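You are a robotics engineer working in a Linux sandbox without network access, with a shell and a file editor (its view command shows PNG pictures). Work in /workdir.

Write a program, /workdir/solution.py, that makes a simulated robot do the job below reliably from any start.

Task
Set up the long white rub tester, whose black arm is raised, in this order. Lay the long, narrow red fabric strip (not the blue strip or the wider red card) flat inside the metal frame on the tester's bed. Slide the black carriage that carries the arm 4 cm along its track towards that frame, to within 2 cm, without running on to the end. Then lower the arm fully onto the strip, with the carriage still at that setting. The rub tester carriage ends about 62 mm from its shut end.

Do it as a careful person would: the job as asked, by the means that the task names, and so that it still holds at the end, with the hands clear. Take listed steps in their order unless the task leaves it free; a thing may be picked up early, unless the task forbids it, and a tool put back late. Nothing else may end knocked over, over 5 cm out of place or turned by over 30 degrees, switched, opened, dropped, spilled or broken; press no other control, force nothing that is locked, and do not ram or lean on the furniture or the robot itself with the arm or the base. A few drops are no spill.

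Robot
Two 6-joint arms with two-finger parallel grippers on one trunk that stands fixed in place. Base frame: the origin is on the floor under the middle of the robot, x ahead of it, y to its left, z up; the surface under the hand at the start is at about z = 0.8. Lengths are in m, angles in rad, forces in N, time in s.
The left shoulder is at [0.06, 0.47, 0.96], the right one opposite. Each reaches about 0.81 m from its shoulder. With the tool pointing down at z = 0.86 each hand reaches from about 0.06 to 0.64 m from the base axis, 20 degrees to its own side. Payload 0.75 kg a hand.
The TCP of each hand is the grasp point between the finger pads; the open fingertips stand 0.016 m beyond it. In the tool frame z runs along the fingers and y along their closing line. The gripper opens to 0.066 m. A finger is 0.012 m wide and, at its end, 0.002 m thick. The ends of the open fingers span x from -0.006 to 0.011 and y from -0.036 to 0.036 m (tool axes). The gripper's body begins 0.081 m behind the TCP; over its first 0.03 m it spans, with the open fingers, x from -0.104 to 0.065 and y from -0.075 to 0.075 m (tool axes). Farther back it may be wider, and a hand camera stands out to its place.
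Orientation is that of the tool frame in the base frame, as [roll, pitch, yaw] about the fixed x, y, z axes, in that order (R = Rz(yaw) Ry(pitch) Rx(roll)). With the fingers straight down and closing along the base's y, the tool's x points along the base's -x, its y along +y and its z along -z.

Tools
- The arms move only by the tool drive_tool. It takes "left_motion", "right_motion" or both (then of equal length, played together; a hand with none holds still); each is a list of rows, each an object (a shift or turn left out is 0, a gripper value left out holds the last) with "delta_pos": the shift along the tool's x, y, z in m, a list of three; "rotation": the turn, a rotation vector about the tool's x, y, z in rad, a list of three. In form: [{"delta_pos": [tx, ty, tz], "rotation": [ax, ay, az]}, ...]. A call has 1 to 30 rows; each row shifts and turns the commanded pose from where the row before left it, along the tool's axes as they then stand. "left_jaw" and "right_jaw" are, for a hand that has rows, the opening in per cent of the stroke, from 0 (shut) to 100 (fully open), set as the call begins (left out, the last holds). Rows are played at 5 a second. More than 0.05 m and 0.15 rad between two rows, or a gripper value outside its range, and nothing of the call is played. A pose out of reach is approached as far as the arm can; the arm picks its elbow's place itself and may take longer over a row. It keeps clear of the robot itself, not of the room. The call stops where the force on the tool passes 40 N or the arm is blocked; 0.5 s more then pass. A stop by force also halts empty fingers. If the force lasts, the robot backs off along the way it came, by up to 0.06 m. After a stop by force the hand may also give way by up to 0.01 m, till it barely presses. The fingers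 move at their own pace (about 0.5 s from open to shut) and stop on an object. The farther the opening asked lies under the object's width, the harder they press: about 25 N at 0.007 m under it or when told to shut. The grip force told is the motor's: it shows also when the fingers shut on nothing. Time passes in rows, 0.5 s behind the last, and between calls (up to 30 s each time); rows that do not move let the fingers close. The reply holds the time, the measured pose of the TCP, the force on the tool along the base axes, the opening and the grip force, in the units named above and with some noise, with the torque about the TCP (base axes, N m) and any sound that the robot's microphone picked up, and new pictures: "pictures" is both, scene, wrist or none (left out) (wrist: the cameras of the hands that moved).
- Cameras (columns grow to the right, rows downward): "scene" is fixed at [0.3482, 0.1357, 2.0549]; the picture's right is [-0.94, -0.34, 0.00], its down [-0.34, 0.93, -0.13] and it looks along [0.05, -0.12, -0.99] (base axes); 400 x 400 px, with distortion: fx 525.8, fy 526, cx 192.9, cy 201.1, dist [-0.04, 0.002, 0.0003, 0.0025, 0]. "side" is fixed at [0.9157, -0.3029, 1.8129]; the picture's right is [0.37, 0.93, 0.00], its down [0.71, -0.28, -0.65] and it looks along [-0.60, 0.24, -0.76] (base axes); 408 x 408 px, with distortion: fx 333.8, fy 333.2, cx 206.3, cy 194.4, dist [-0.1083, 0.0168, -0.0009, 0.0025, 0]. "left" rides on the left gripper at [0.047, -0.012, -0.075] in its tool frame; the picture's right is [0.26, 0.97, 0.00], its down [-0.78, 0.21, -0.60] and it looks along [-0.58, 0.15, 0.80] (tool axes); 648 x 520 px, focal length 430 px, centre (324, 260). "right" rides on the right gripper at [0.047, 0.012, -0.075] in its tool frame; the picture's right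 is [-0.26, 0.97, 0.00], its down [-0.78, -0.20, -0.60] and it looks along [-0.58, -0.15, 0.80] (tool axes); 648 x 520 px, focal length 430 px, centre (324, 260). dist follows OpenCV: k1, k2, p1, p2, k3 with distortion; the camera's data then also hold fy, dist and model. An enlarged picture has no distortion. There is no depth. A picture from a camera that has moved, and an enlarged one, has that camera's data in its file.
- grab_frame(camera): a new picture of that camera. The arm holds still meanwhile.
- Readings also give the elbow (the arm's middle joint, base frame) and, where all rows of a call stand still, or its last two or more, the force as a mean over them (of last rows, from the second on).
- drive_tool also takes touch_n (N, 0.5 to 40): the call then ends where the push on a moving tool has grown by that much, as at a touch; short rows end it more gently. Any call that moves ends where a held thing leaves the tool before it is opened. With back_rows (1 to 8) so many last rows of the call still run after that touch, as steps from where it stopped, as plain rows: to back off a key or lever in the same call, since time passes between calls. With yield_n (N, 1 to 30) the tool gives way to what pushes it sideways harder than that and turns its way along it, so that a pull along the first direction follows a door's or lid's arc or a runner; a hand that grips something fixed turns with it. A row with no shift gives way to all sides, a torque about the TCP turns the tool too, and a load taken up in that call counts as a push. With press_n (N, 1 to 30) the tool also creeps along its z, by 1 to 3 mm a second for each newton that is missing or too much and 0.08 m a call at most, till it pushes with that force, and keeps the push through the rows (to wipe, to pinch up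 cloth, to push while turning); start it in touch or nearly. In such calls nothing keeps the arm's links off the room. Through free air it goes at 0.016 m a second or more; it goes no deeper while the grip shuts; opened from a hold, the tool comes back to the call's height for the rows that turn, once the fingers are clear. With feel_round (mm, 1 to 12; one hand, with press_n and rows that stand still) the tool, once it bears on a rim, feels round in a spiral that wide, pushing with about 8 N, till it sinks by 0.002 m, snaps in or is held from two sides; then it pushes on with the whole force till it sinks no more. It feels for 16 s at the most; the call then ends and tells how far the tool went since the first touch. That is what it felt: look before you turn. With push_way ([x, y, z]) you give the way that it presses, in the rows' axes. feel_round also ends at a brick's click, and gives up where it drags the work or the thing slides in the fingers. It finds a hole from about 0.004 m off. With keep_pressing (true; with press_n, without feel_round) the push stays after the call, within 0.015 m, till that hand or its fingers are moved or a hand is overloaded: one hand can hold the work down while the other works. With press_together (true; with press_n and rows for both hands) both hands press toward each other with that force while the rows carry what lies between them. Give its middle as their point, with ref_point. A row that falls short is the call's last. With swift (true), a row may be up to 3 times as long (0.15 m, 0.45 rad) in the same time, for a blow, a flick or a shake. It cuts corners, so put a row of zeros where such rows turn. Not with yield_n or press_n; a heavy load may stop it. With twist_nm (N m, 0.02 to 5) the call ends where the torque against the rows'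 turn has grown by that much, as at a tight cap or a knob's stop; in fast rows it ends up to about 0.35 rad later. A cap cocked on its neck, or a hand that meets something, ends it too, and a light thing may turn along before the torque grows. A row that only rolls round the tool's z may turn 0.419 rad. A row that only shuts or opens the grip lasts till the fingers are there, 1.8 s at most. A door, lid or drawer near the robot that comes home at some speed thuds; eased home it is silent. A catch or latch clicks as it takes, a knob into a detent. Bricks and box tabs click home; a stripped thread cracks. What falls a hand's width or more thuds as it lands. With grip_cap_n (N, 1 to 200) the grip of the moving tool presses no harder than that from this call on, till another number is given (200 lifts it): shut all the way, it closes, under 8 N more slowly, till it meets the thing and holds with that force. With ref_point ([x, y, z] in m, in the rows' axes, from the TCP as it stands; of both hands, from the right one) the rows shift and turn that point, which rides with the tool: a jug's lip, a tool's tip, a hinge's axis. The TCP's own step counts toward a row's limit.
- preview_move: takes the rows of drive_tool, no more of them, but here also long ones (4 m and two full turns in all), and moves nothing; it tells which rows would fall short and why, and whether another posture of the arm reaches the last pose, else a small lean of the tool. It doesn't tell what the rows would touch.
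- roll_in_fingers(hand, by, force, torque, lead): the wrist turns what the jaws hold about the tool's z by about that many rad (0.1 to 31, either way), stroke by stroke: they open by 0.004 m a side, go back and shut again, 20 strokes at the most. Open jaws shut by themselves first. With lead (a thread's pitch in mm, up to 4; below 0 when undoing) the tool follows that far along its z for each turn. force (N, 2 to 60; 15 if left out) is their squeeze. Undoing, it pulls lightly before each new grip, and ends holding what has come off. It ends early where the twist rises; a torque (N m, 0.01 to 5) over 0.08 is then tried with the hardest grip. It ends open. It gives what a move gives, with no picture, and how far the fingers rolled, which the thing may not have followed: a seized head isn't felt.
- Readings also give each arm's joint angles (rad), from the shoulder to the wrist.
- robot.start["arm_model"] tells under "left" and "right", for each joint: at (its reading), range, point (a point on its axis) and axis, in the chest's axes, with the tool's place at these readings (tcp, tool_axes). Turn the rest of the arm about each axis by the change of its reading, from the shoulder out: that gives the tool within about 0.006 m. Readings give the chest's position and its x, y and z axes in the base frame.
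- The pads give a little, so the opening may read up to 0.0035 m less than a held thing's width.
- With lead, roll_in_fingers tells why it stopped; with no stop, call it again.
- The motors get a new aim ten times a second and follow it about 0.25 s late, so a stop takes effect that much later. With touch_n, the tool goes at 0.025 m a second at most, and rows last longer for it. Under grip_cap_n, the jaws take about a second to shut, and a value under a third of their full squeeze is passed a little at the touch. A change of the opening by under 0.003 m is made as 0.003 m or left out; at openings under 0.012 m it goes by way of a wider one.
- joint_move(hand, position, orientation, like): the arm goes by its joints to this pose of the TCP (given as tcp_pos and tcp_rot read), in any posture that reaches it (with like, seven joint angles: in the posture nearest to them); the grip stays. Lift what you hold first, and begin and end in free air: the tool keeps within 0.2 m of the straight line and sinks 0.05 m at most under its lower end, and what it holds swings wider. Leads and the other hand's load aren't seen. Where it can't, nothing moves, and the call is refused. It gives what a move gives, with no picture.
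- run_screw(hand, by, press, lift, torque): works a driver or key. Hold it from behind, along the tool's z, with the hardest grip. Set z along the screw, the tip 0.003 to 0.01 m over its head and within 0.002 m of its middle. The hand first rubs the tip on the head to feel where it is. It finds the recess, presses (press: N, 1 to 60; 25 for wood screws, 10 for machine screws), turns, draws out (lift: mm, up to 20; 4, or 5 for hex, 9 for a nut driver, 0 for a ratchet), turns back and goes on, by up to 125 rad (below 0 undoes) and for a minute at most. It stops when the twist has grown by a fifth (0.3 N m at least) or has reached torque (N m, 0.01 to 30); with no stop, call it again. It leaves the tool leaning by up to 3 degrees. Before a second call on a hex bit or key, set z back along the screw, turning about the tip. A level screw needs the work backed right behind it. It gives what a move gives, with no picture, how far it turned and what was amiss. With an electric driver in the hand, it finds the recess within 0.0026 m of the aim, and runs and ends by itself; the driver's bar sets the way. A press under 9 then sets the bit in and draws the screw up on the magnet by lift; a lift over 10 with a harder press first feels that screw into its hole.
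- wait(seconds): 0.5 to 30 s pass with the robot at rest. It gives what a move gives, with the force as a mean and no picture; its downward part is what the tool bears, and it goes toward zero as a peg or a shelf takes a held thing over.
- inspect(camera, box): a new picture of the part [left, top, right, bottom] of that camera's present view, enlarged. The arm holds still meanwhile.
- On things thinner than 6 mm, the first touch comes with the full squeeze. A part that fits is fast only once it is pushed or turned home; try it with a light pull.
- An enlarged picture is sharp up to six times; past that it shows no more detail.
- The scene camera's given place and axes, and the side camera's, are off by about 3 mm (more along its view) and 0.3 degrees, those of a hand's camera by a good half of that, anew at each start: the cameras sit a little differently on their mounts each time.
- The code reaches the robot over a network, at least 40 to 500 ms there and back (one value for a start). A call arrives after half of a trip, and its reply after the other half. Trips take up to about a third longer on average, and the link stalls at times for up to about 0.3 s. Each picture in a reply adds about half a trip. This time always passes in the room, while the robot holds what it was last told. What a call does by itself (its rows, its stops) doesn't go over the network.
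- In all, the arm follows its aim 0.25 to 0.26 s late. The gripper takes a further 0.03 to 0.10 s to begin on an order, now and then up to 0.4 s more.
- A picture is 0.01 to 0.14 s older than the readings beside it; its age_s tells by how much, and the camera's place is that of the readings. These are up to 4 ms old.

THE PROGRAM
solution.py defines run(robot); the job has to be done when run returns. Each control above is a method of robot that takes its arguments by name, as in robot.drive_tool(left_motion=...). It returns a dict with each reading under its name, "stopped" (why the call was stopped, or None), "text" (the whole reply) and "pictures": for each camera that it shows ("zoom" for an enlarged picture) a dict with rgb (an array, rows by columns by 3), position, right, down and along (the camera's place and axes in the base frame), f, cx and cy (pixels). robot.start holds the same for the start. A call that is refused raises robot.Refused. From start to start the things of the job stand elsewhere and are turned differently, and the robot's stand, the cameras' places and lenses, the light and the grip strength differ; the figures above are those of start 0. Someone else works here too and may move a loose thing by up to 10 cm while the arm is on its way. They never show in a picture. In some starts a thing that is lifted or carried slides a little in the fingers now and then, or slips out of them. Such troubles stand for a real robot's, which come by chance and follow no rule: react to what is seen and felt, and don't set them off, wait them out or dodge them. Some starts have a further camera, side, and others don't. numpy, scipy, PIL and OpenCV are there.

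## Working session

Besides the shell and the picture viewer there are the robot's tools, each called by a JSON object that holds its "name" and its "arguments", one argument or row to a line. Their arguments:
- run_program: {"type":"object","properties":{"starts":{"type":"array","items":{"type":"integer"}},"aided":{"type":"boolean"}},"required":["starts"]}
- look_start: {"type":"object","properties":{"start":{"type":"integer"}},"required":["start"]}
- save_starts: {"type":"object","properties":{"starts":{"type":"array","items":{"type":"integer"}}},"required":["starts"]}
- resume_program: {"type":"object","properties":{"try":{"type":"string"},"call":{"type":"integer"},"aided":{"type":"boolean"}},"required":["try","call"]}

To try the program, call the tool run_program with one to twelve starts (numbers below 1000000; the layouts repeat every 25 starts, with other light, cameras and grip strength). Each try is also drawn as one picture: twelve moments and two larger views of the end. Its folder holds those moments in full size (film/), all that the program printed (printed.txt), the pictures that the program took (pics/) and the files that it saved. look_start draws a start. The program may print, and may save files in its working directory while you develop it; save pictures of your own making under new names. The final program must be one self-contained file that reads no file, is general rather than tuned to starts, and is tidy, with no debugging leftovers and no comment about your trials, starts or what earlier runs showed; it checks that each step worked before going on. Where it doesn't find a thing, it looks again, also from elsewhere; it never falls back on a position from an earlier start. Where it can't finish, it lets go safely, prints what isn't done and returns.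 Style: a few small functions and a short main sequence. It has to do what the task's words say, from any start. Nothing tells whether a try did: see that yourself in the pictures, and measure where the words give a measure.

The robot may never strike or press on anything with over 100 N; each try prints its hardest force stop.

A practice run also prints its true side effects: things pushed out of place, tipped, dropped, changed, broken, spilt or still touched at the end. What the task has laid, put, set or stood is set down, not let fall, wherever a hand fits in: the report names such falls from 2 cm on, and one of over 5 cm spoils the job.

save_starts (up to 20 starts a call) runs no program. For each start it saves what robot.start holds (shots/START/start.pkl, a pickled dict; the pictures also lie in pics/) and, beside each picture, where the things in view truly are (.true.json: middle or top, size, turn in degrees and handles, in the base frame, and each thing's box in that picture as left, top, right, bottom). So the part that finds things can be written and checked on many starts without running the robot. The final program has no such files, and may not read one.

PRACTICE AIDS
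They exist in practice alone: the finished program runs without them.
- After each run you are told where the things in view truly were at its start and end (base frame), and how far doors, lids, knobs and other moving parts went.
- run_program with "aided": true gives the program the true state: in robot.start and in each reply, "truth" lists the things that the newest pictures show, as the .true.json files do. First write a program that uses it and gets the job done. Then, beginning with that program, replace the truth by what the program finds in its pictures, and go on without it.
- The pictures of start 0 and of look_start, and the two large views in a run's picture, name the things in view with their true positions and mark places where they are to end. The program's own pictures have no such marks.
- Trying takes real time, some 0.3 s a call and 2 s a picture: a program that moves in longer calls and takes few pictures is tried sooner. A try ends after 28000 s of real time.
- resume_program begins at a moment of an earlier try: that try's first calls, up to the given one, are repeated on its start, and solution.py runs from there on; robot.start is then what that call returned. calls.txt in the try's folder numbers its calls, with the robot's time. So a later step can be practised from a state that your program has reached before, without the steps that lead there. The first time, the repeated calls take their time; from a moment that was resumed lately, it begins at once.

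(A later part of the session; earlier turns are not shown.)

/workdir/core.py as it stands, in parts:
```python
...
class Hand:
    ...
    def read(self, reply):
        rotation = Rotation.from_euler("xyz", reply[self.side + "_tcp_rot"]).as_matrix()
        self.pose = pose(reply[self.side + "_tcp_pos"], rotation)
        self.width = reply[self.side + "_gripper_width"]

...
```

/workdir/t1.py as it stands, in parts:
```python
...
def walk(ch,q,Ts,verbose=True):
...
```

```bash
cd /workdir; cat devtail.py; echo ------; cat drop1.py; echo -----; cat runs/038_start5/notes.txt | head -80; ls runs/038_start5 runs/038_start5/film
```

```text
# ---- development recorder
import pickle, sys
_LOG = []; _TR = []
def _note(*a): _LOG.append(('note', a)); open('notes.txt', 'a').write(' '.join(str(x) for x in a) + '\n')
np.set_printoptions(precision=1, suppress=True, linewidth=200)
class _Proxy:
    def __init__(s, robot): s._r = robot; s.start = robot.start; s.Refused = robot.Refused
    def __getattr__(s, name):
        f = getattr(s._r, name)
        def call(**k):
            r = f(**k); _LOG.append((name, {a: b for a, b in k.items() if 'motion' not in a}, r))
            tr = r.get('truth') or []; tr = tr['things'] if isinstance(tr, dict) else tr
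            if name == 'inspect' and tr: s.tr = tr; _TR[:] = tr
            return r
        return call
def _rel(A, B): return np.round((B[:3,3]-A[:3,3])*1000,1), np.round(np.degrees(Rotation.from_matrix(B[:3,:3]@A[:3,:3].T).as_rotvec()),1)
_fit = fit
def fit(picture, guess, stages, spread):
    T = _fit(picture, guess, stages, spread)
    U = T if T is not None else guess
    n = len(trace(picture, U, *stages[-1]))
    who = sys._getframe(1).f_code.co_name
    if who in ('search', 'close_in'): who = 'pick_up' if stages[-1][0] is CLOTH else 'back' if stages[-1][0] is BACK else 'sight_frame'
    _LOG.append(('fit', picture, guess, U, who))
    _note('   fit', who, 'OK' if T is not None else 'FAILED', n, 'at', U[:3,3]*1000, round(heading(U),1), 'moved', *_rel(guess, U))
    return T
_drive = Hand.drive
def _d(s, aim, pace=0.03, opening=None):
    try: _drive(s, aim, pace, opening)
    finally:
        r = _LOG[-1][2]; f = sys._getframe(1); names = []
        goal = f.f_locals.get('goal', aim) if f.f_code.co_name == 'settle' else aim
        while f.f_code.co_name in ('settle', 'shift', 'grip'): f = f.f_back
        tr = r.get('truth') or []; tr = tr['things'] if isinstance(tr, dict) else tr
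        _note(sum(l[0] not in ('note','fit') for l in _LOG), s.side[0], f.f_code.co_name, f.f_lineno, 't', r['t'], np.round(goal[:3,3]*1000), 'miss', *_rel(goal, s.pose), 'F', np.round(r[s.side+'_wrist_force']), 'w', round(s.width*1000,1), r['stopped'] or '',
              *[l for l in r['text'].split('\n') if 'sound' in l or 'hear' in l or 'reach' in l])
Hand.drive = _d
_carriage = Tester.carriage
def _c(s):
    v = _carriage(s); _note('   carriage', round(v*1000,1), [t.get('now') for t in _TR if t.get('name') in ('rub tester carriage', 'rub tester arm')]); return v
Tester.carriage = _c
_run = run
def run(robot):
    try: _run(_Proxy(robot))
    finally: pickle.dump(_LOG, open('log.pkl', 'wb'))
------

# ---- dev only: let the strip fall once over the tester's edge
_lay = lay_down; _n = [0]
def lay_down(hand, frame, held):
    rng = np.random.default_rng(int(abs(frame[0,3]) * 1e7) % 100000 + _n[0]); _n[0] += 1
    if _n[0] > 1: return _lay(hand, frame, held)
    held = held_strip(hand, held)
    yaw = 0 if held[0, 0] < 0 else 180
    y, a = rng.uniform(0.043, 0.066), rng.uniform(-20, 5)
    hand.rise(BED + 0.06)
    hand.drive(frame @ pose((0, y + 0.05, 0.06), turn("z", yaw + a)) @ np.linalg.inv(held))
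    hand.drive(frame @ pose((0, y, 0.06), turn("z", yaw + a)) @ np.linalg.inv(held))
    hand.grip(STROKE)
    raise Setback(f"DROP y={y:.3f} a={a:.0f}")
def slide_carriage(*a): pass
def lower_arm(*a): pass
_insist = insist
def insist(times, *a): return _insist(min(times, 7), *a)
-----
   fit __init__ OK 24 at [ 556.9 -131.3  862. ] 90.0 moved [1.9 1.7 0. ] [ 0.  0. -0.]
   fit __init__ OK 23 at [ 551.4 -138.3  862. ] 90.2 moved [-3.6 -5.3  0. ] [0.  0.  0.2]
4 r sight_frame 525 t 5.6 [ 557. -283. 1019.] miss [ 0.4 -3.  -3.8] [-0.5  0.3 -0.2] F [-24.  -4.  -8.] w 66.1 
5 r close_in 513 t 7.3 [ 557. -283.  969.] miss [1.5 0.2 6.7] [-0.4 -0.3  0.1] F [4. 1. 7.] w 66.1 
   fit sight_frame OK 24 at [ 544.7 -134.6  870.9] 91.5 moved [-12.2  -3.4   8.9] [ 2.1 -0.1  1.5]
7 r close_in 513 t 10.2 [ 549. -170.  927.] miss [-3.5 -0.1 -5.3] [-0.3  0.6  0.1] F [-21.  -9.  -1.] w 66.1 
   fit sight_frame OK 20 at [ 549.1 -139.1  867.1] 91.1 moved [ 1.2 -3.2  0.7] [-1.   0.4 -0.4]
9 r close_in 513 t 12.1 [ 550. -147.  901.] miss [ 0.2 -1.2  0.1] [0.1 0.3 0.3] F [-23. -12.  -0.] w 66.1 
   fit sight_frame OK 18 at [ 549.9 -140.4  866.1] 91.3 moved [ 0.2 -0.8 -0.5] [0.2 0.3 0.2]
11 r rise 438 t 14.9 [ 552. -144.  984.] miss [  0.6  -2.  -23.1] [-1.3  2.1 -0. ] F [-2. -1. -7.] w 66.1 
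12 r rise 438 t 16.4 [ 552. -144. 1005.] miss [  1.5  -1.5 -18.8] [-1.1  1.6 -0. ] F [-14.  -6.  -9.] w 66.1 
13 r park 443 t 20.7 [ 300. -470. 1158.] miss [ 4.7  0.1 -6.4] [-0.1  0.8  0.6] F [ 8.  2. -0.] w 66.1 
   fit find_strip OK 24 at [ 343.  -142.8  800. ] 76.1 moved [ 3.9 -0.1  0. ] [0.  0.  0.1]
16 r pick_up 548 t 25.1 [ 321. -232.  999.] miss [ 0.8 -2.   3.8] [-0.3 -0.7 -0.1] F [ 2. -1.  8.] w 66.1 
17 r close_in 513 t 27.1 [ 321. -232.  907.] miss [1.  0.2 0.6] [-0.2 -0.3  0.1] F [ 3. -0.  7.] w 66.1 
   fit pick_up OK 17 at [ 332.2 -147.8  800.9] 76.6 moved [-10.8  -5.    0.9] [-0.2  1.6  0.5]
19 r close_in 513 t 29.4 [ 328. -179.  864.] miss [-4.5 -3.6 -5.9] [-0.4  0.5  0.1] F [-10.  -9.   4.] w 66.1 
   fit pick_up OK 17 at [ 334.7 -150.5  800.9] 76.5 moved [ 0.6 -2.7 -0.5] [ 0.2  0.2 -0.2]
21 r close_in 513 t 31.2 [ 335. -157.  836.] miss [0.4 0.2 0.6] [-0.7  0.2  0.3] F [-9. -9.  5.] w 66.1 
   fit pick_up OK 15 at [ 335.4 -151.8  801.3] 76.5 moved [-0.3 -1.3  0.3] [0.2 0.1 0. ]
23 r pick_up 552 t 32.9 [ 336. -156.  827.] miss [3.4 2.9 2.8] [ 0.1 -0.5 -0.2] F [-3. -3.  4.] w 66.1 
24 r pick_up 553 t 34.4 [ 336. -156.  817.] miss [2.1 2.3 3.2] [ 0.4 -0.5  0. ] F [ 4.  0. 12.] w 65.8 
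25 r ease 426 t 35.7 [ 334. -154.  820.] miss [ 3.1 -0.5 -0.2] [-0.2 -0.5 -0.5] F [3. 5. 1.] w 65.8 
26 r pick_up 557 t 37.2 [ 334. -154.  820.] miss [ 1.5 -0.9  0.1] [-0.3 -0.4  0.2] F [4. 4. 4.] w 49.3 
27 r rise 438 t 38.7 [ 334. -154.  846.] miss [ -4.2  -7.4 -17. ] [-2.1  1.3  0.5] F [ -1.   2. -11.] w 49.3 
28 r rise 438 t 40.2 [ 334. -154.  863.] miss [ -3.8  -6.9 -17.2] [-2.1  1.4  0.4] F [ -1.   0. -12.] w 49.3 
   fit held_strip OK 15 at [ 329.1 -157.8  826.8] 76.9 moved [0.7 1.1 0.4] [ 1.1  0.1 -0.6]
30 r rise 438 t 42.9 [ 334. -154.  939.] miss [ -1.9  -5.8 -16.8] [-2.1  1.3  0.3] F [ -0.  -0. -12.] w 49.3 
31 r lay_down 768 t 45.0 [ 458. -147.  946.] miss [-1.6 -3.4 -2.5] [-1.   0.4  0.3] F [-18.  -8.  -4.] w 49.3 
32 r lay_down 769 t 46.5 [ 508. -146.  945.] miss [-1.6 -0.6 -4.3] [-0.8  0.4  0.6] F [-24. -11.  -4.] w 49.3 
33 r lay_down 770 t 48.8 [ 508. -146.  945.] miss [-0.7 -0.5 -4.5] [-0.7  0.   0.7] F [10.  5.  3.] w 66.1 
34 r let_go 457 t 50.1 [ 508. -146.  945.] miss [-0.8 -0.5 -4.7] [-0.7  0.   0.7] F [10.  4.  3.] w 66.1 
35 r rise 438 t 51.8 [ 508. -146.  987.] miss [ -0.7  -1.1 -17.8] [-1.3  1.6  0.6] F [-11.  -4.  -9.] w 66.1 
36 r rise 438 t 53.1 [ 508. -146. 1000.] miss [ -0.6  -1.1 -20.1] [-1.4  1.9  0.4] F [-8. -3. -9.] w 66.1 
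37 r park 443 t 57.5 [ 300. -470. 1158.] miss [ 3.6  0.1 -5.9] [0.1 1.2 0.4] F [ 3. -0. -9.] w 66.1 
39 r draw_clear 499 t 61.2 [ 469. -149.  969.] miss [-2.  -4.1 -1.8] [-0.9  0.4 -0.2] F [-13. -13.  -2.] w 0.0 
40 r draw_clear 500 t 64.1 [ 461. -149.  879.] miss [4.4 2.  5. ] [ 0.1 -0.4  0.1] F [4. 2. 7.] w 0.0 
41 r draw_clear 500 t 65.4 [ 461. -149.  879.] miss [-1.   0.  -3.1] [ 0.  -0.1  0.1] F [-0. -0.  4.] w 0.0 
42 r touch_down 449 t 66.7 [ 459. -147.  871.] miss [ 1.4 -1.5  2.8] [-0.2 -0.  -0.1] F [2. 2. 7.] w 0.0 
43 r touch_down 449 t 68.0 [ 459. -147.  866.] miss [ 1.5 -1.1  3.2] [-0.1 -0.  -0.1] F [3. 3. 6.] w 0.0 
44 r touch_down 449 t 69.3 [ 459. -147.  861.] miss [ 1.6 -1.1  3.4] [-0.2 -0.2 -0.2] F [3. 2. 6.] w 0.0 
45 r touch_down 449 t 70.6 [ 459. -147.  856.] miss [ 1.7 -1.1  3.7] [-0.2 -0.2 -0.2] F [4. 3. 7.] w 0.0 
46 r touch_down 449 t 71.9 [ 459. -147.  851.] miss [ 1.8 -0.9  3.6] [-0.2 -0.2 -0.1] F [2. 1. 6.] w 0.0 
47 r touch_down 449 t 73.2 [ 459. -147.  846.] miss [ 1.8 -0.7  3.5] [-0.2 -0.2 -0.1] F [3. 3. 7.] w 0.0 
48 r touch_down 449 t 74.5 [ 459. -147.  841.] miss [ 1.5 -0.6  4. ] [-0.2 -0.2 -0.2] F [3. 4. 5.] w 0.0 
49 r touch_down 449 t 75.8 [ 459. -147.  836.] miss [ 1.9 -0.5  3.4] [-0.2 -0.2 -0.1] F [3. 2. 5.] w 0.0 
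50 r touch_down 449 t 77.2 [ 459. -147.  831.] miss [ 1.7 -0.7  3.6] [-0.2 -0.2 -0.1] F [3. 3. 7.] w 0.0 
51 r touch_down 449 t 78.5 [ 459. -147.  826.] miss [ 1.9 -0.3  3.5] [-0.2 -0.2 -0. ] F [3. 3. 7.] w 0.0 
52 r touch_down 449 t 79.8 [ 459. -147.  821.] miss [2.2 0.1 3.1] [-0.1 -0.2  0. ] F [3. 3. 6.] w 0.0 
53 r touch_down 449 t 81.1 [ 459. -147.  816.] miss [2.9 0.2 6.7] [-0.1 -0.4 -0.2] F [ 1.  2. 10.] w 0.0 
54 r touch_down 449 t 82.4 [ 459. -147.  811.] miss [ 4.1  1.1 11.3] [ 0.3 -1.  -0. ] F [ 1.  2. 17.] w 0.0 
55 r draw_clear 502 t 85.9 [ 389. -147.  811.] miss [14.4 -0.4 11.9] [ 0.5 -1.7 -0.4] F [16. 10. 12.] w 0.0 
56 r draw_clear 503 t 88.0 [ 389. -147.  851.] miss [ -0.8  -5.9 -16. ] [-1.9  1.1 -0.2] F [  3.   4. -10.] w 0.0 
57 r let_go 457 t 90.6 [ 389. -147.  851.] miss [ -0.8  -5.9 -15.7] [-1.9  1.1 -0.3] F [-1. -4. -1.] w 65.5 
58 r rise 438 t 93.7 [ 389. -147.  998.] miss [  0.2  -1.9 -18.1] [-2.4  1.  -0. ] F [ -0.  -1. -10.] w 65.5 
59 r park 443 t 96.8 [ 300. -470. 1158.] miss [ 2.5  0.2 -4.8] [-0.2  1.2  0.3] F [  1.   0. -10.] w 65.5 
61 r pick_up 548 t 101.5 [ 409. -296.  998.] miss [-4.1 -2.8 -1.3] [-0.5  0.3  0. ] F [-14.  -3.  -2.] w 65.5 
62 r close_in 513 t 103.6 [ 409. -296.  906.] miss [5.4 1.6 7.3] [-0.2 -0.6  0.3] F [ 3. -0.  7.] w 65.5 
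   fit back OK 24 at [ 404.5 -201.1  807.8] 91.1 moved [-4.5 -0.1  7.8] [2.1 0.4 1.1]
64 r close_in 513 t 105.9 [ 407. -240.  866.] miss [-0.4 -0.3 -0.9] [ 0.1 -0.3  0.3] F [ 2. -2.  6.] w 65.5 
   fit back OK 24 at [ 406.7 -203.7  806.5] 90.8 moved [ 0.8 -1.2  1. ] [-0.1 -0.  -0.3]
66 r close_in 513 t 107.7 [ 408. -216.  840.] miss [-5.4 -2.4 -2.8] [-0.4  1.  -0.1] F [-12.  -6.   6.] w 65.5 
   fit back OK 24 at [ 407.5 -205.5  805.9] 90.7 moved [ 0.2 -0.9  0.3] [-0.1  0.1 -0.1]
68 r pick_up 552 t 109.4 [ 408. -214.  831.] miss [ 1.3  0.6 -0.5] [-0.1  0.   0. ] F [-11.  -6.   5.] w 65.5 
69 r pick_up 553 t 110.7 [ 408. -214.  821.] miss [2.6 1.  2.8] [ 0.  -0.5  0.2] F [-6. -3.  8.] w 65.8 
70 r ease 426 t 112.0 [ 411. -210.  824.] miss [-0.4 -2.3 -0.1] [-0.4  0.   0.1] F [-6. -3.  3.] w 65.5 
71 r pick_up 557 t 113.5 [ 411. -210.  824.] miss [-0.2 -2.4 -0.1] [-0.4  0.1  0. ] F [-6. -2.  3.] w 49.3 
72 r rise 438 t 115.0 [ 411. -210.  849.] miss [ -6.   -4.8 -16.9] [-1.5  2.1  0. ] F [  0.  -1. -12.] w 49.3 
73 r rise 438 t 116.6 [ 411. -210.  865.] miss [ -5.7  -4.6 -17.6] [-1.5  2.2 -0.1] F [ -3.  -1. -12.] w 49.3 
74 r rise 438 t 119.3 [ 411. -210.  978.] miss [ -1.5  -1.6 -17.1] [-1.5  2.2 -0. ] F [ -1.  -0. -11.] w 49.3 
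75 r turn_over 567 t 123.6 [ 413. -131. 1036.] miss [-0.2 -1.6 -2.3] [-0.7  0.3  0. ] F [-20. -20. -12.] w 49.3 
76 r turn_over 567 t 127.9 [ 407. -146. 1028.] miss [  1.7   2.1 -15.5] [-1.6  1.1  0.6] F [18. 10.  1.] w 49.3 
77 r turn_over 567 t 130.0 [ 407. -148.  960.] miss [2.9 1.3 2.2] [-0.7 -0.6  0.5] F [2. 3. 5.] w 49.3 
78 r turn_over 567 t 131.5 [ 407. -148.  935.] miss [2.9 0.5 8.3] [ 0.  -0.3  0.2] F [ 2.  1. 10.] w 49.3 
79 r turn_over 567 t 133.4 [ 407. -198.  904.] miss [ 1.5  2.6 -3.5] [0.1 0.6 0.5] F [11.  5. -1.] w 49.3 
80 r turn_over 567 t 135.5 [ 407. -229.  851.] miss [-2.8 -0.  -1.7] [-0.4  0.7  0.5] F [-8. -4.  2.] w 49.3 
81 r touch_down 449 t 136.9 [ 407. -229.  846.] miss [-0.6  0.4  3.1] [-0.3 -0.2  0.6] F [-6. -4.  6.] w 49.3 
82 r touch_down 449 t 138.2 [ 407. -229.  841.] miss [1.1 1.  5. ] [-0.2 -0.5  0.4] F [ 0. -1.  7.] w 49.3 
83 r touch_down 449 t 139.5 [ 407. -229.  836.] miss [1.8 1.3 6. ] [-0.1 -0.6  0.4] F [ 4. -0.  7.] w 49.3 
84 r touch_down 449 t 140.8 [ 407. -229.  831.] miss [2.4 1.5 5.9] [ 0.  -0.6  0.4] F [3. 1. 7.] w 49.3 
runs/038_start5:
calls.txt
film
film.png
log.pkl
notes.txt
pics
printed.txt
solution.py

runs/038_start5/film:
00_0s.png
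01_12s.png
02_27s.png
03_45s.png
04_58s.png
05_75s.png
06_97s.png
07_117s.png
08_140s.png
09_159s.png
10_187s.png
11_212s.png
```

View /workdir/runs/038_start5/film.png

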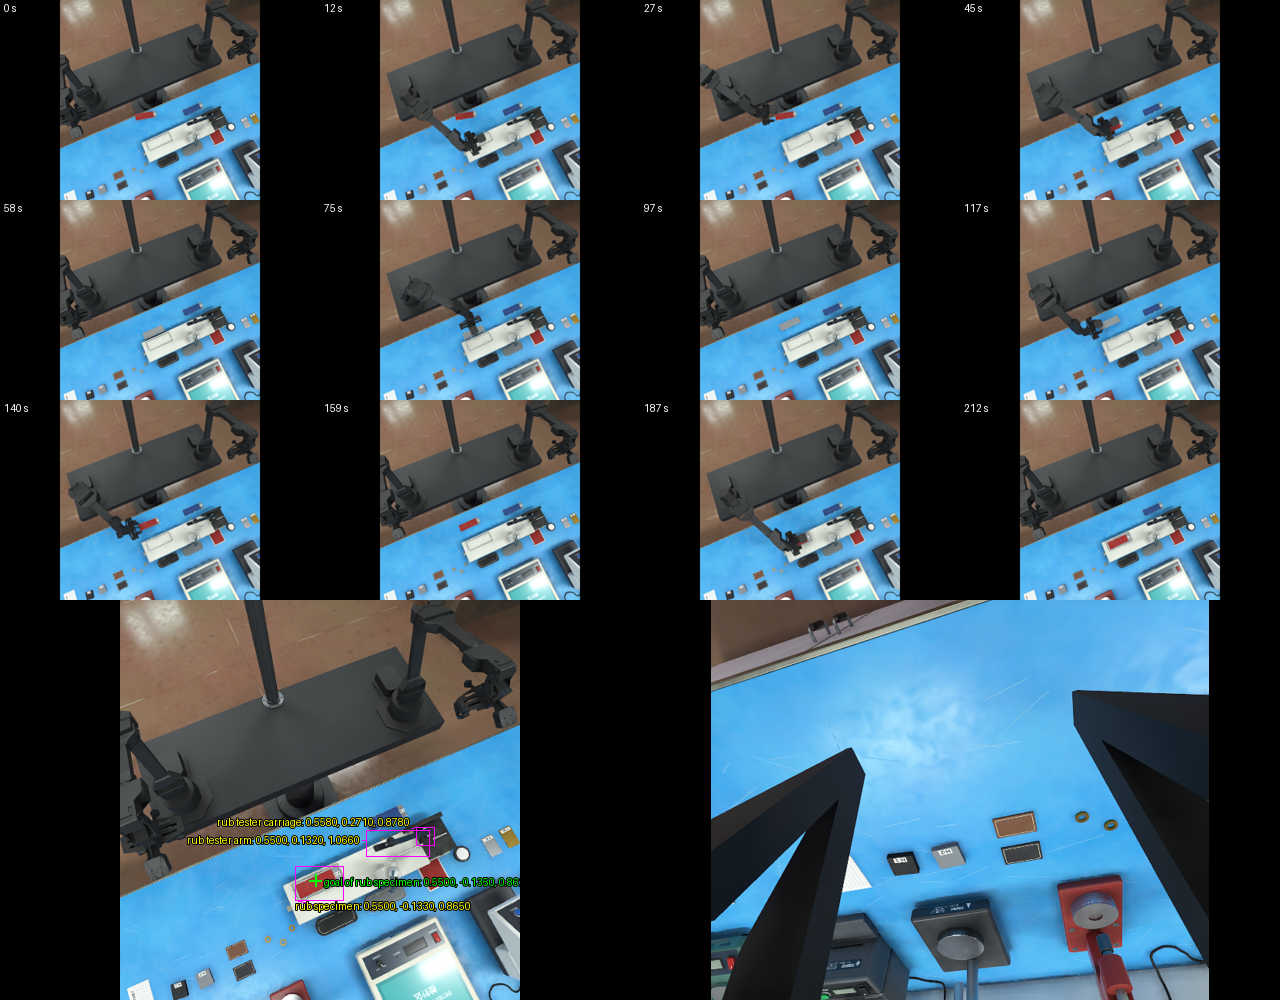

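```bash
cd /workdir; sed -n 80,140p runs/038_start5/notes.txt; cat runs/038_start5/printed.txt
```

```text
84 r touch_down 449 t 140.8 [ 407. -229.  831.] miss [2.4 1.5 5.9] [ 0.  -0.6  0.4] F [3. 1. 7.] w 49.3 
85 r touch_down 449 t 142.1 [ 407. -229.  826.] miss [2.8 1.7 6. ] [ 0.  -0.6  0.4] F [ 5. -0.  7.] w 49.3 
86 r touch_down 449 t 143.4 [ 407. -229.  821.] miss [2.8 1.7 5.3] [-0.1 -0.6  0.1] F [4. 0. 8.] w 49.3 
87 r touch_down 449 t 144.7 [ 407. -229.  816.] miss [3.1 1.7 5.5] [-0.  -0.5  0.2] F [ 3. -0.  7.] w 49.3 
88 r touch_down 449 t 146.1 [ 407. -229.  811.] miss [3.1 1.6 8.8] [ 0.2 -0.8  0.2] F [ 3. -2. 13.] w 49.3 
89 r touch_down 449 t 147.3 [ 407. -229.  806.] miss [ 3.4  1.6 13.8] [ 0.5 -1.   0.3] F [-3. -7. 24.] w 49.3 
90 r let_go 457 t 149.7 [ 407. -229.  806.] miss [ 4.5  1.  14.2] [ 0.8 -0.9  0.2] F [0. 1. 1.] w 66.1 
91 r rise 438 t 153.0 [ 407. -229.  968.] miss [ -1.6  -0.4 -14.3] [-1.2  1.9  0.2] F [ -1.  -2. -11.] w 66.1 
92 r rise 438 t 154.6 [ 407. -229.  996.] miss [ -0.7   0.1 -15.6] [-1.2  1.9  0.3] F [ -1.  -1. -10.] w 66.1 
93 r park 443 t 158.7 [ 300. -470. 1158.] miss [ 3.1  2.7 -5.9] [-0.1  1.5  0. ] F [  0.   0. -11.] w 66.1 
   fit find_strip OK 24 at [ 414.4 -141.8  800. ] 90.4 moved [ 1.8 -0.6  0. ] [ 0.   0.  -0.6]
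96 r pick_up 548 t 163.5 [ 415. -234.  999.] miss [-3.1 -3.6 -0.8] [-0.7  0.4  0.3] F [-14.  -7.  -2.] w 66.1 
97 r close_in 513 t 165.6 [ 415. -234.  907.] miss [5.5 3.4 5.5] [-0.1 -0.7 -0.2] F [4. 0. 7.] w 66.1 
   fit pick_up OK 17 at [ 403.9 -144.8  803.7] 91.2 moved [-10.5  -3.    3.7] [0.8 1.2 0.7]
99 r close_in 513 t 167.8 [ 408. -178.  864.] miss [-4.4 -2.9 -3.9] [-0.3  0.6 -0. ] F [-12.  -8.   3.] w 66.1 
   fit pick_up OK 16 at [ 406.4 -147.9  803.2] 91.0 moved [ 0.8 -2.6  0.3] [ 0.   0.  -0.2]
101 r close_in 513 t 169.7 [ 408. -156.  838.] miss [ 0.3 -0.9 -0.3] [-0.5  0.1  0.5] F [-12.  -9.   4.] w 66.1 
   fit pick_up OK 15 at [ 407.4 -149.4  802.6] 90.9 moved [ 0.2 -1.1 -0.2] [ 0.   0.1 -0.1]
103 r pick_up 552 t 171.3 [ 408. -154.  828.] miss [2.2 1.  1. ] [ 0.1 -0.3 -0.1] F [-6. -5.  4.] w 66.1 
104 r pick_up 553 t 172.8 [ 408. -154.  818.] miss [2.4 2.9 3.3] [ 0.4 -0.3 -0.1] F [ 0. -2.  8.] w 65.8 
105 r ease 426 t 174.1 [ 408. -151.  822.] miss [ 2.7 -0.3  0. ] [-0.1 -0.3 -0.1] F [6. 2. 1.] w 66.1 
106 r pick_up 557 t 175.7 [ 408. -151.  822.] miss [ 2.4 -0.7  0. ] [-0.5 -0.2 -0.3] F [3. 2. 1.] w 49.3 
107 r rise 438 t 177.2 [ 408. -151.  847.] miss [ -4.5  -4.6 -19.9] [-2.   1.8  0.2] F [ -2.  -1. -12.] w 49.3 
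108 r rise 438 t 178.7 [ 408. -151.  866.] miss [ -4.3  -4.4 -20.4] [-1.9  1.8  0.3] F [ -3.  -0. -12.] w 49.3 
   fit held_strip OK 15 at [ 401.7 -153.6  827.6] 91.1 moved [1.6 0.8 0.6] [ 0.9 -0.3 -0.2]
110 r rise 438 t 181.4 [ 408. -151.  942.] miss [ -0.9  -2.2 -20.9] [-1.9  1.8  0.3] F [ -1.   1. -12.] w 49.3 
111 r lay_down 579 t 183.5 [ 552. -144.  944.] miss [-2.   0.3 -3. ] [-0.7  0.6  0.1] F [-28. -13.  -7.] w 49.3 
112 r lay_down 581 t 185.2 [ 552. -144.  919.] miss [2.8 0.8 1.8] [-0.4 -0.5  0.2] F [6. 2. 6.] w 49.3 
   fit held_strip OK 15 at [ 553.3 -142.7  902.6] 91.6 moved [-0.2 -1.8 -0.2] [0.4 0.1 0.1]
114 r lay_down 581 t 187.2 [ 552. -142.  905.] miss [ 1.5 -2.5  0.1] [-0.3 -0.1 -0.1] F [6. 3. 5.] w 49.3 
   fit held_strip OK 15 at [ 552.3 -143.8  886.1] 91.0 moved [ 0.3 -0.   0.1] [ 0.1  0.  -0.1]
116 r lay_down 581 t 188.9 [ 551. -141.  896.] miss [-0.6 -0.6 -0.7] [-0.1 -0.1 -0.3] F [6. 2. 5.] w 49.3 
   fit held_strip OK 15 at [ 549.9 -141.6  876.2] 91.0 moved [ 0.2 -0.1  0. ] [0.  0.  0.1]
118 r lay_down 581 t 190.5 [ 551. -141.  891.] miss [-0.5 -0.1 -2.6] [-0.4  0.6 -0.1] F [-24. -12.   0.] w 49.3 
   fit held_strip OK 15 at [ 549.2 -141.8  869.6] 91.2 moved [-0.3 -0.8  0.2] [ 0.1  0.1 -0. ]
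120 r lay_down 583 t 192.2 [ 551. -140.  882.] miss [1.3 0.5 2.6] [ 0.1 -0.4  0.4] F [5. 1. 6.] w 49.3 
121 r lay_down 584 t 198.7 [ 550. -138.  882.] miss [ 2.2 -1.4  2.6] [-0.4  0.   0.2] F [6. 2. 3.] w 50.2 
122 r ease 426 t 200.0 [ 552. -138.  882.] miss [ 0.2 -1.4  2.6] [-0.4  0.   0.2] F [-18.  -9.   3.] w 50.2 
123 r lay_down 588 t 203.2 [ 552. -138.  927.] miss [ -0.5  -1.1 -20.7] [-1.4  1.8  0.1] F [-11.  -5.  -7.] w 55.4 
124 r lay_down 589 t 204.7 [ 552. -138.  927.] miss [ -0.1  -0.8 -18.8] [-1.4  1.8  0.1] F [-11.  -6.  -7.] w 66.1 
125 r rise 438 t 206.8 [ 552. -138. 1001.] miss [  1.7   0.3 -22.4] [-1.4  2.   0.1] F [-11.  -5.  -9.] w 66.1 
126 r park 443 t 211.1 [ 300. -470. 1158.] miss [ 4.9  4.1 -5.5] [0.1 1.5 0.7] F [ 2.  2. -7.] w 66.1 
   fit laid_strip OK 24 at [ 557.5 -129.5  862. ] 90.3 moved [0.6 1.8 0. ] [0.  0.  0.3]
   carriage 22.2 []
   fit laid_strip OK 24 at [ 557.5 -129.5  862. ] 90.3 moved [0.6 1.8 0. ] [0.  0.  0.3]
Beginning lay_strip again: DROP y=0.044 a=4
Beginning lay_strip again: the strip had to be drawn clear of the tester
Beginning lay_strip again: the strip had to be turned face up
Not done: keep the carriage at its setting. The carriage stands at 22 mm.
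```

```bash
cd /workdir; awk 'length>120{print FILENAME": "FNR": "length}' core.py; python -m pyflakes core.py 2>&1 | head; python - <<'E'
import ast,re
s=open('core.py').read(); t=ast.parse(s)
names=set()
for n in t.body:
    if isinstance(n,(ast.FunctionDef,ast.ClassDef)):
        names.add(n.name)
        if isinstance(n,ast.ClassDef):
            for m in n.body:
                if isinstance(m,ast.FunctionDef): names.add(m.name)
    if isinstance(n,ast.Assign):
        for x in ast.walk(n.targets[0]):
            if isinstance(x,ast.Name): names.add(x.id)
print([n for n in names if len(re.findall(r'\b'+n+r'\b',s))<2])
E
cp core.py core_v7.py; cp core.py solution.py; md5sum solution.py
```

```text
python3.13: No module named pyflakes
['run']
a41a6206f668be43dd8e5f9f68c56462  solution.py
```

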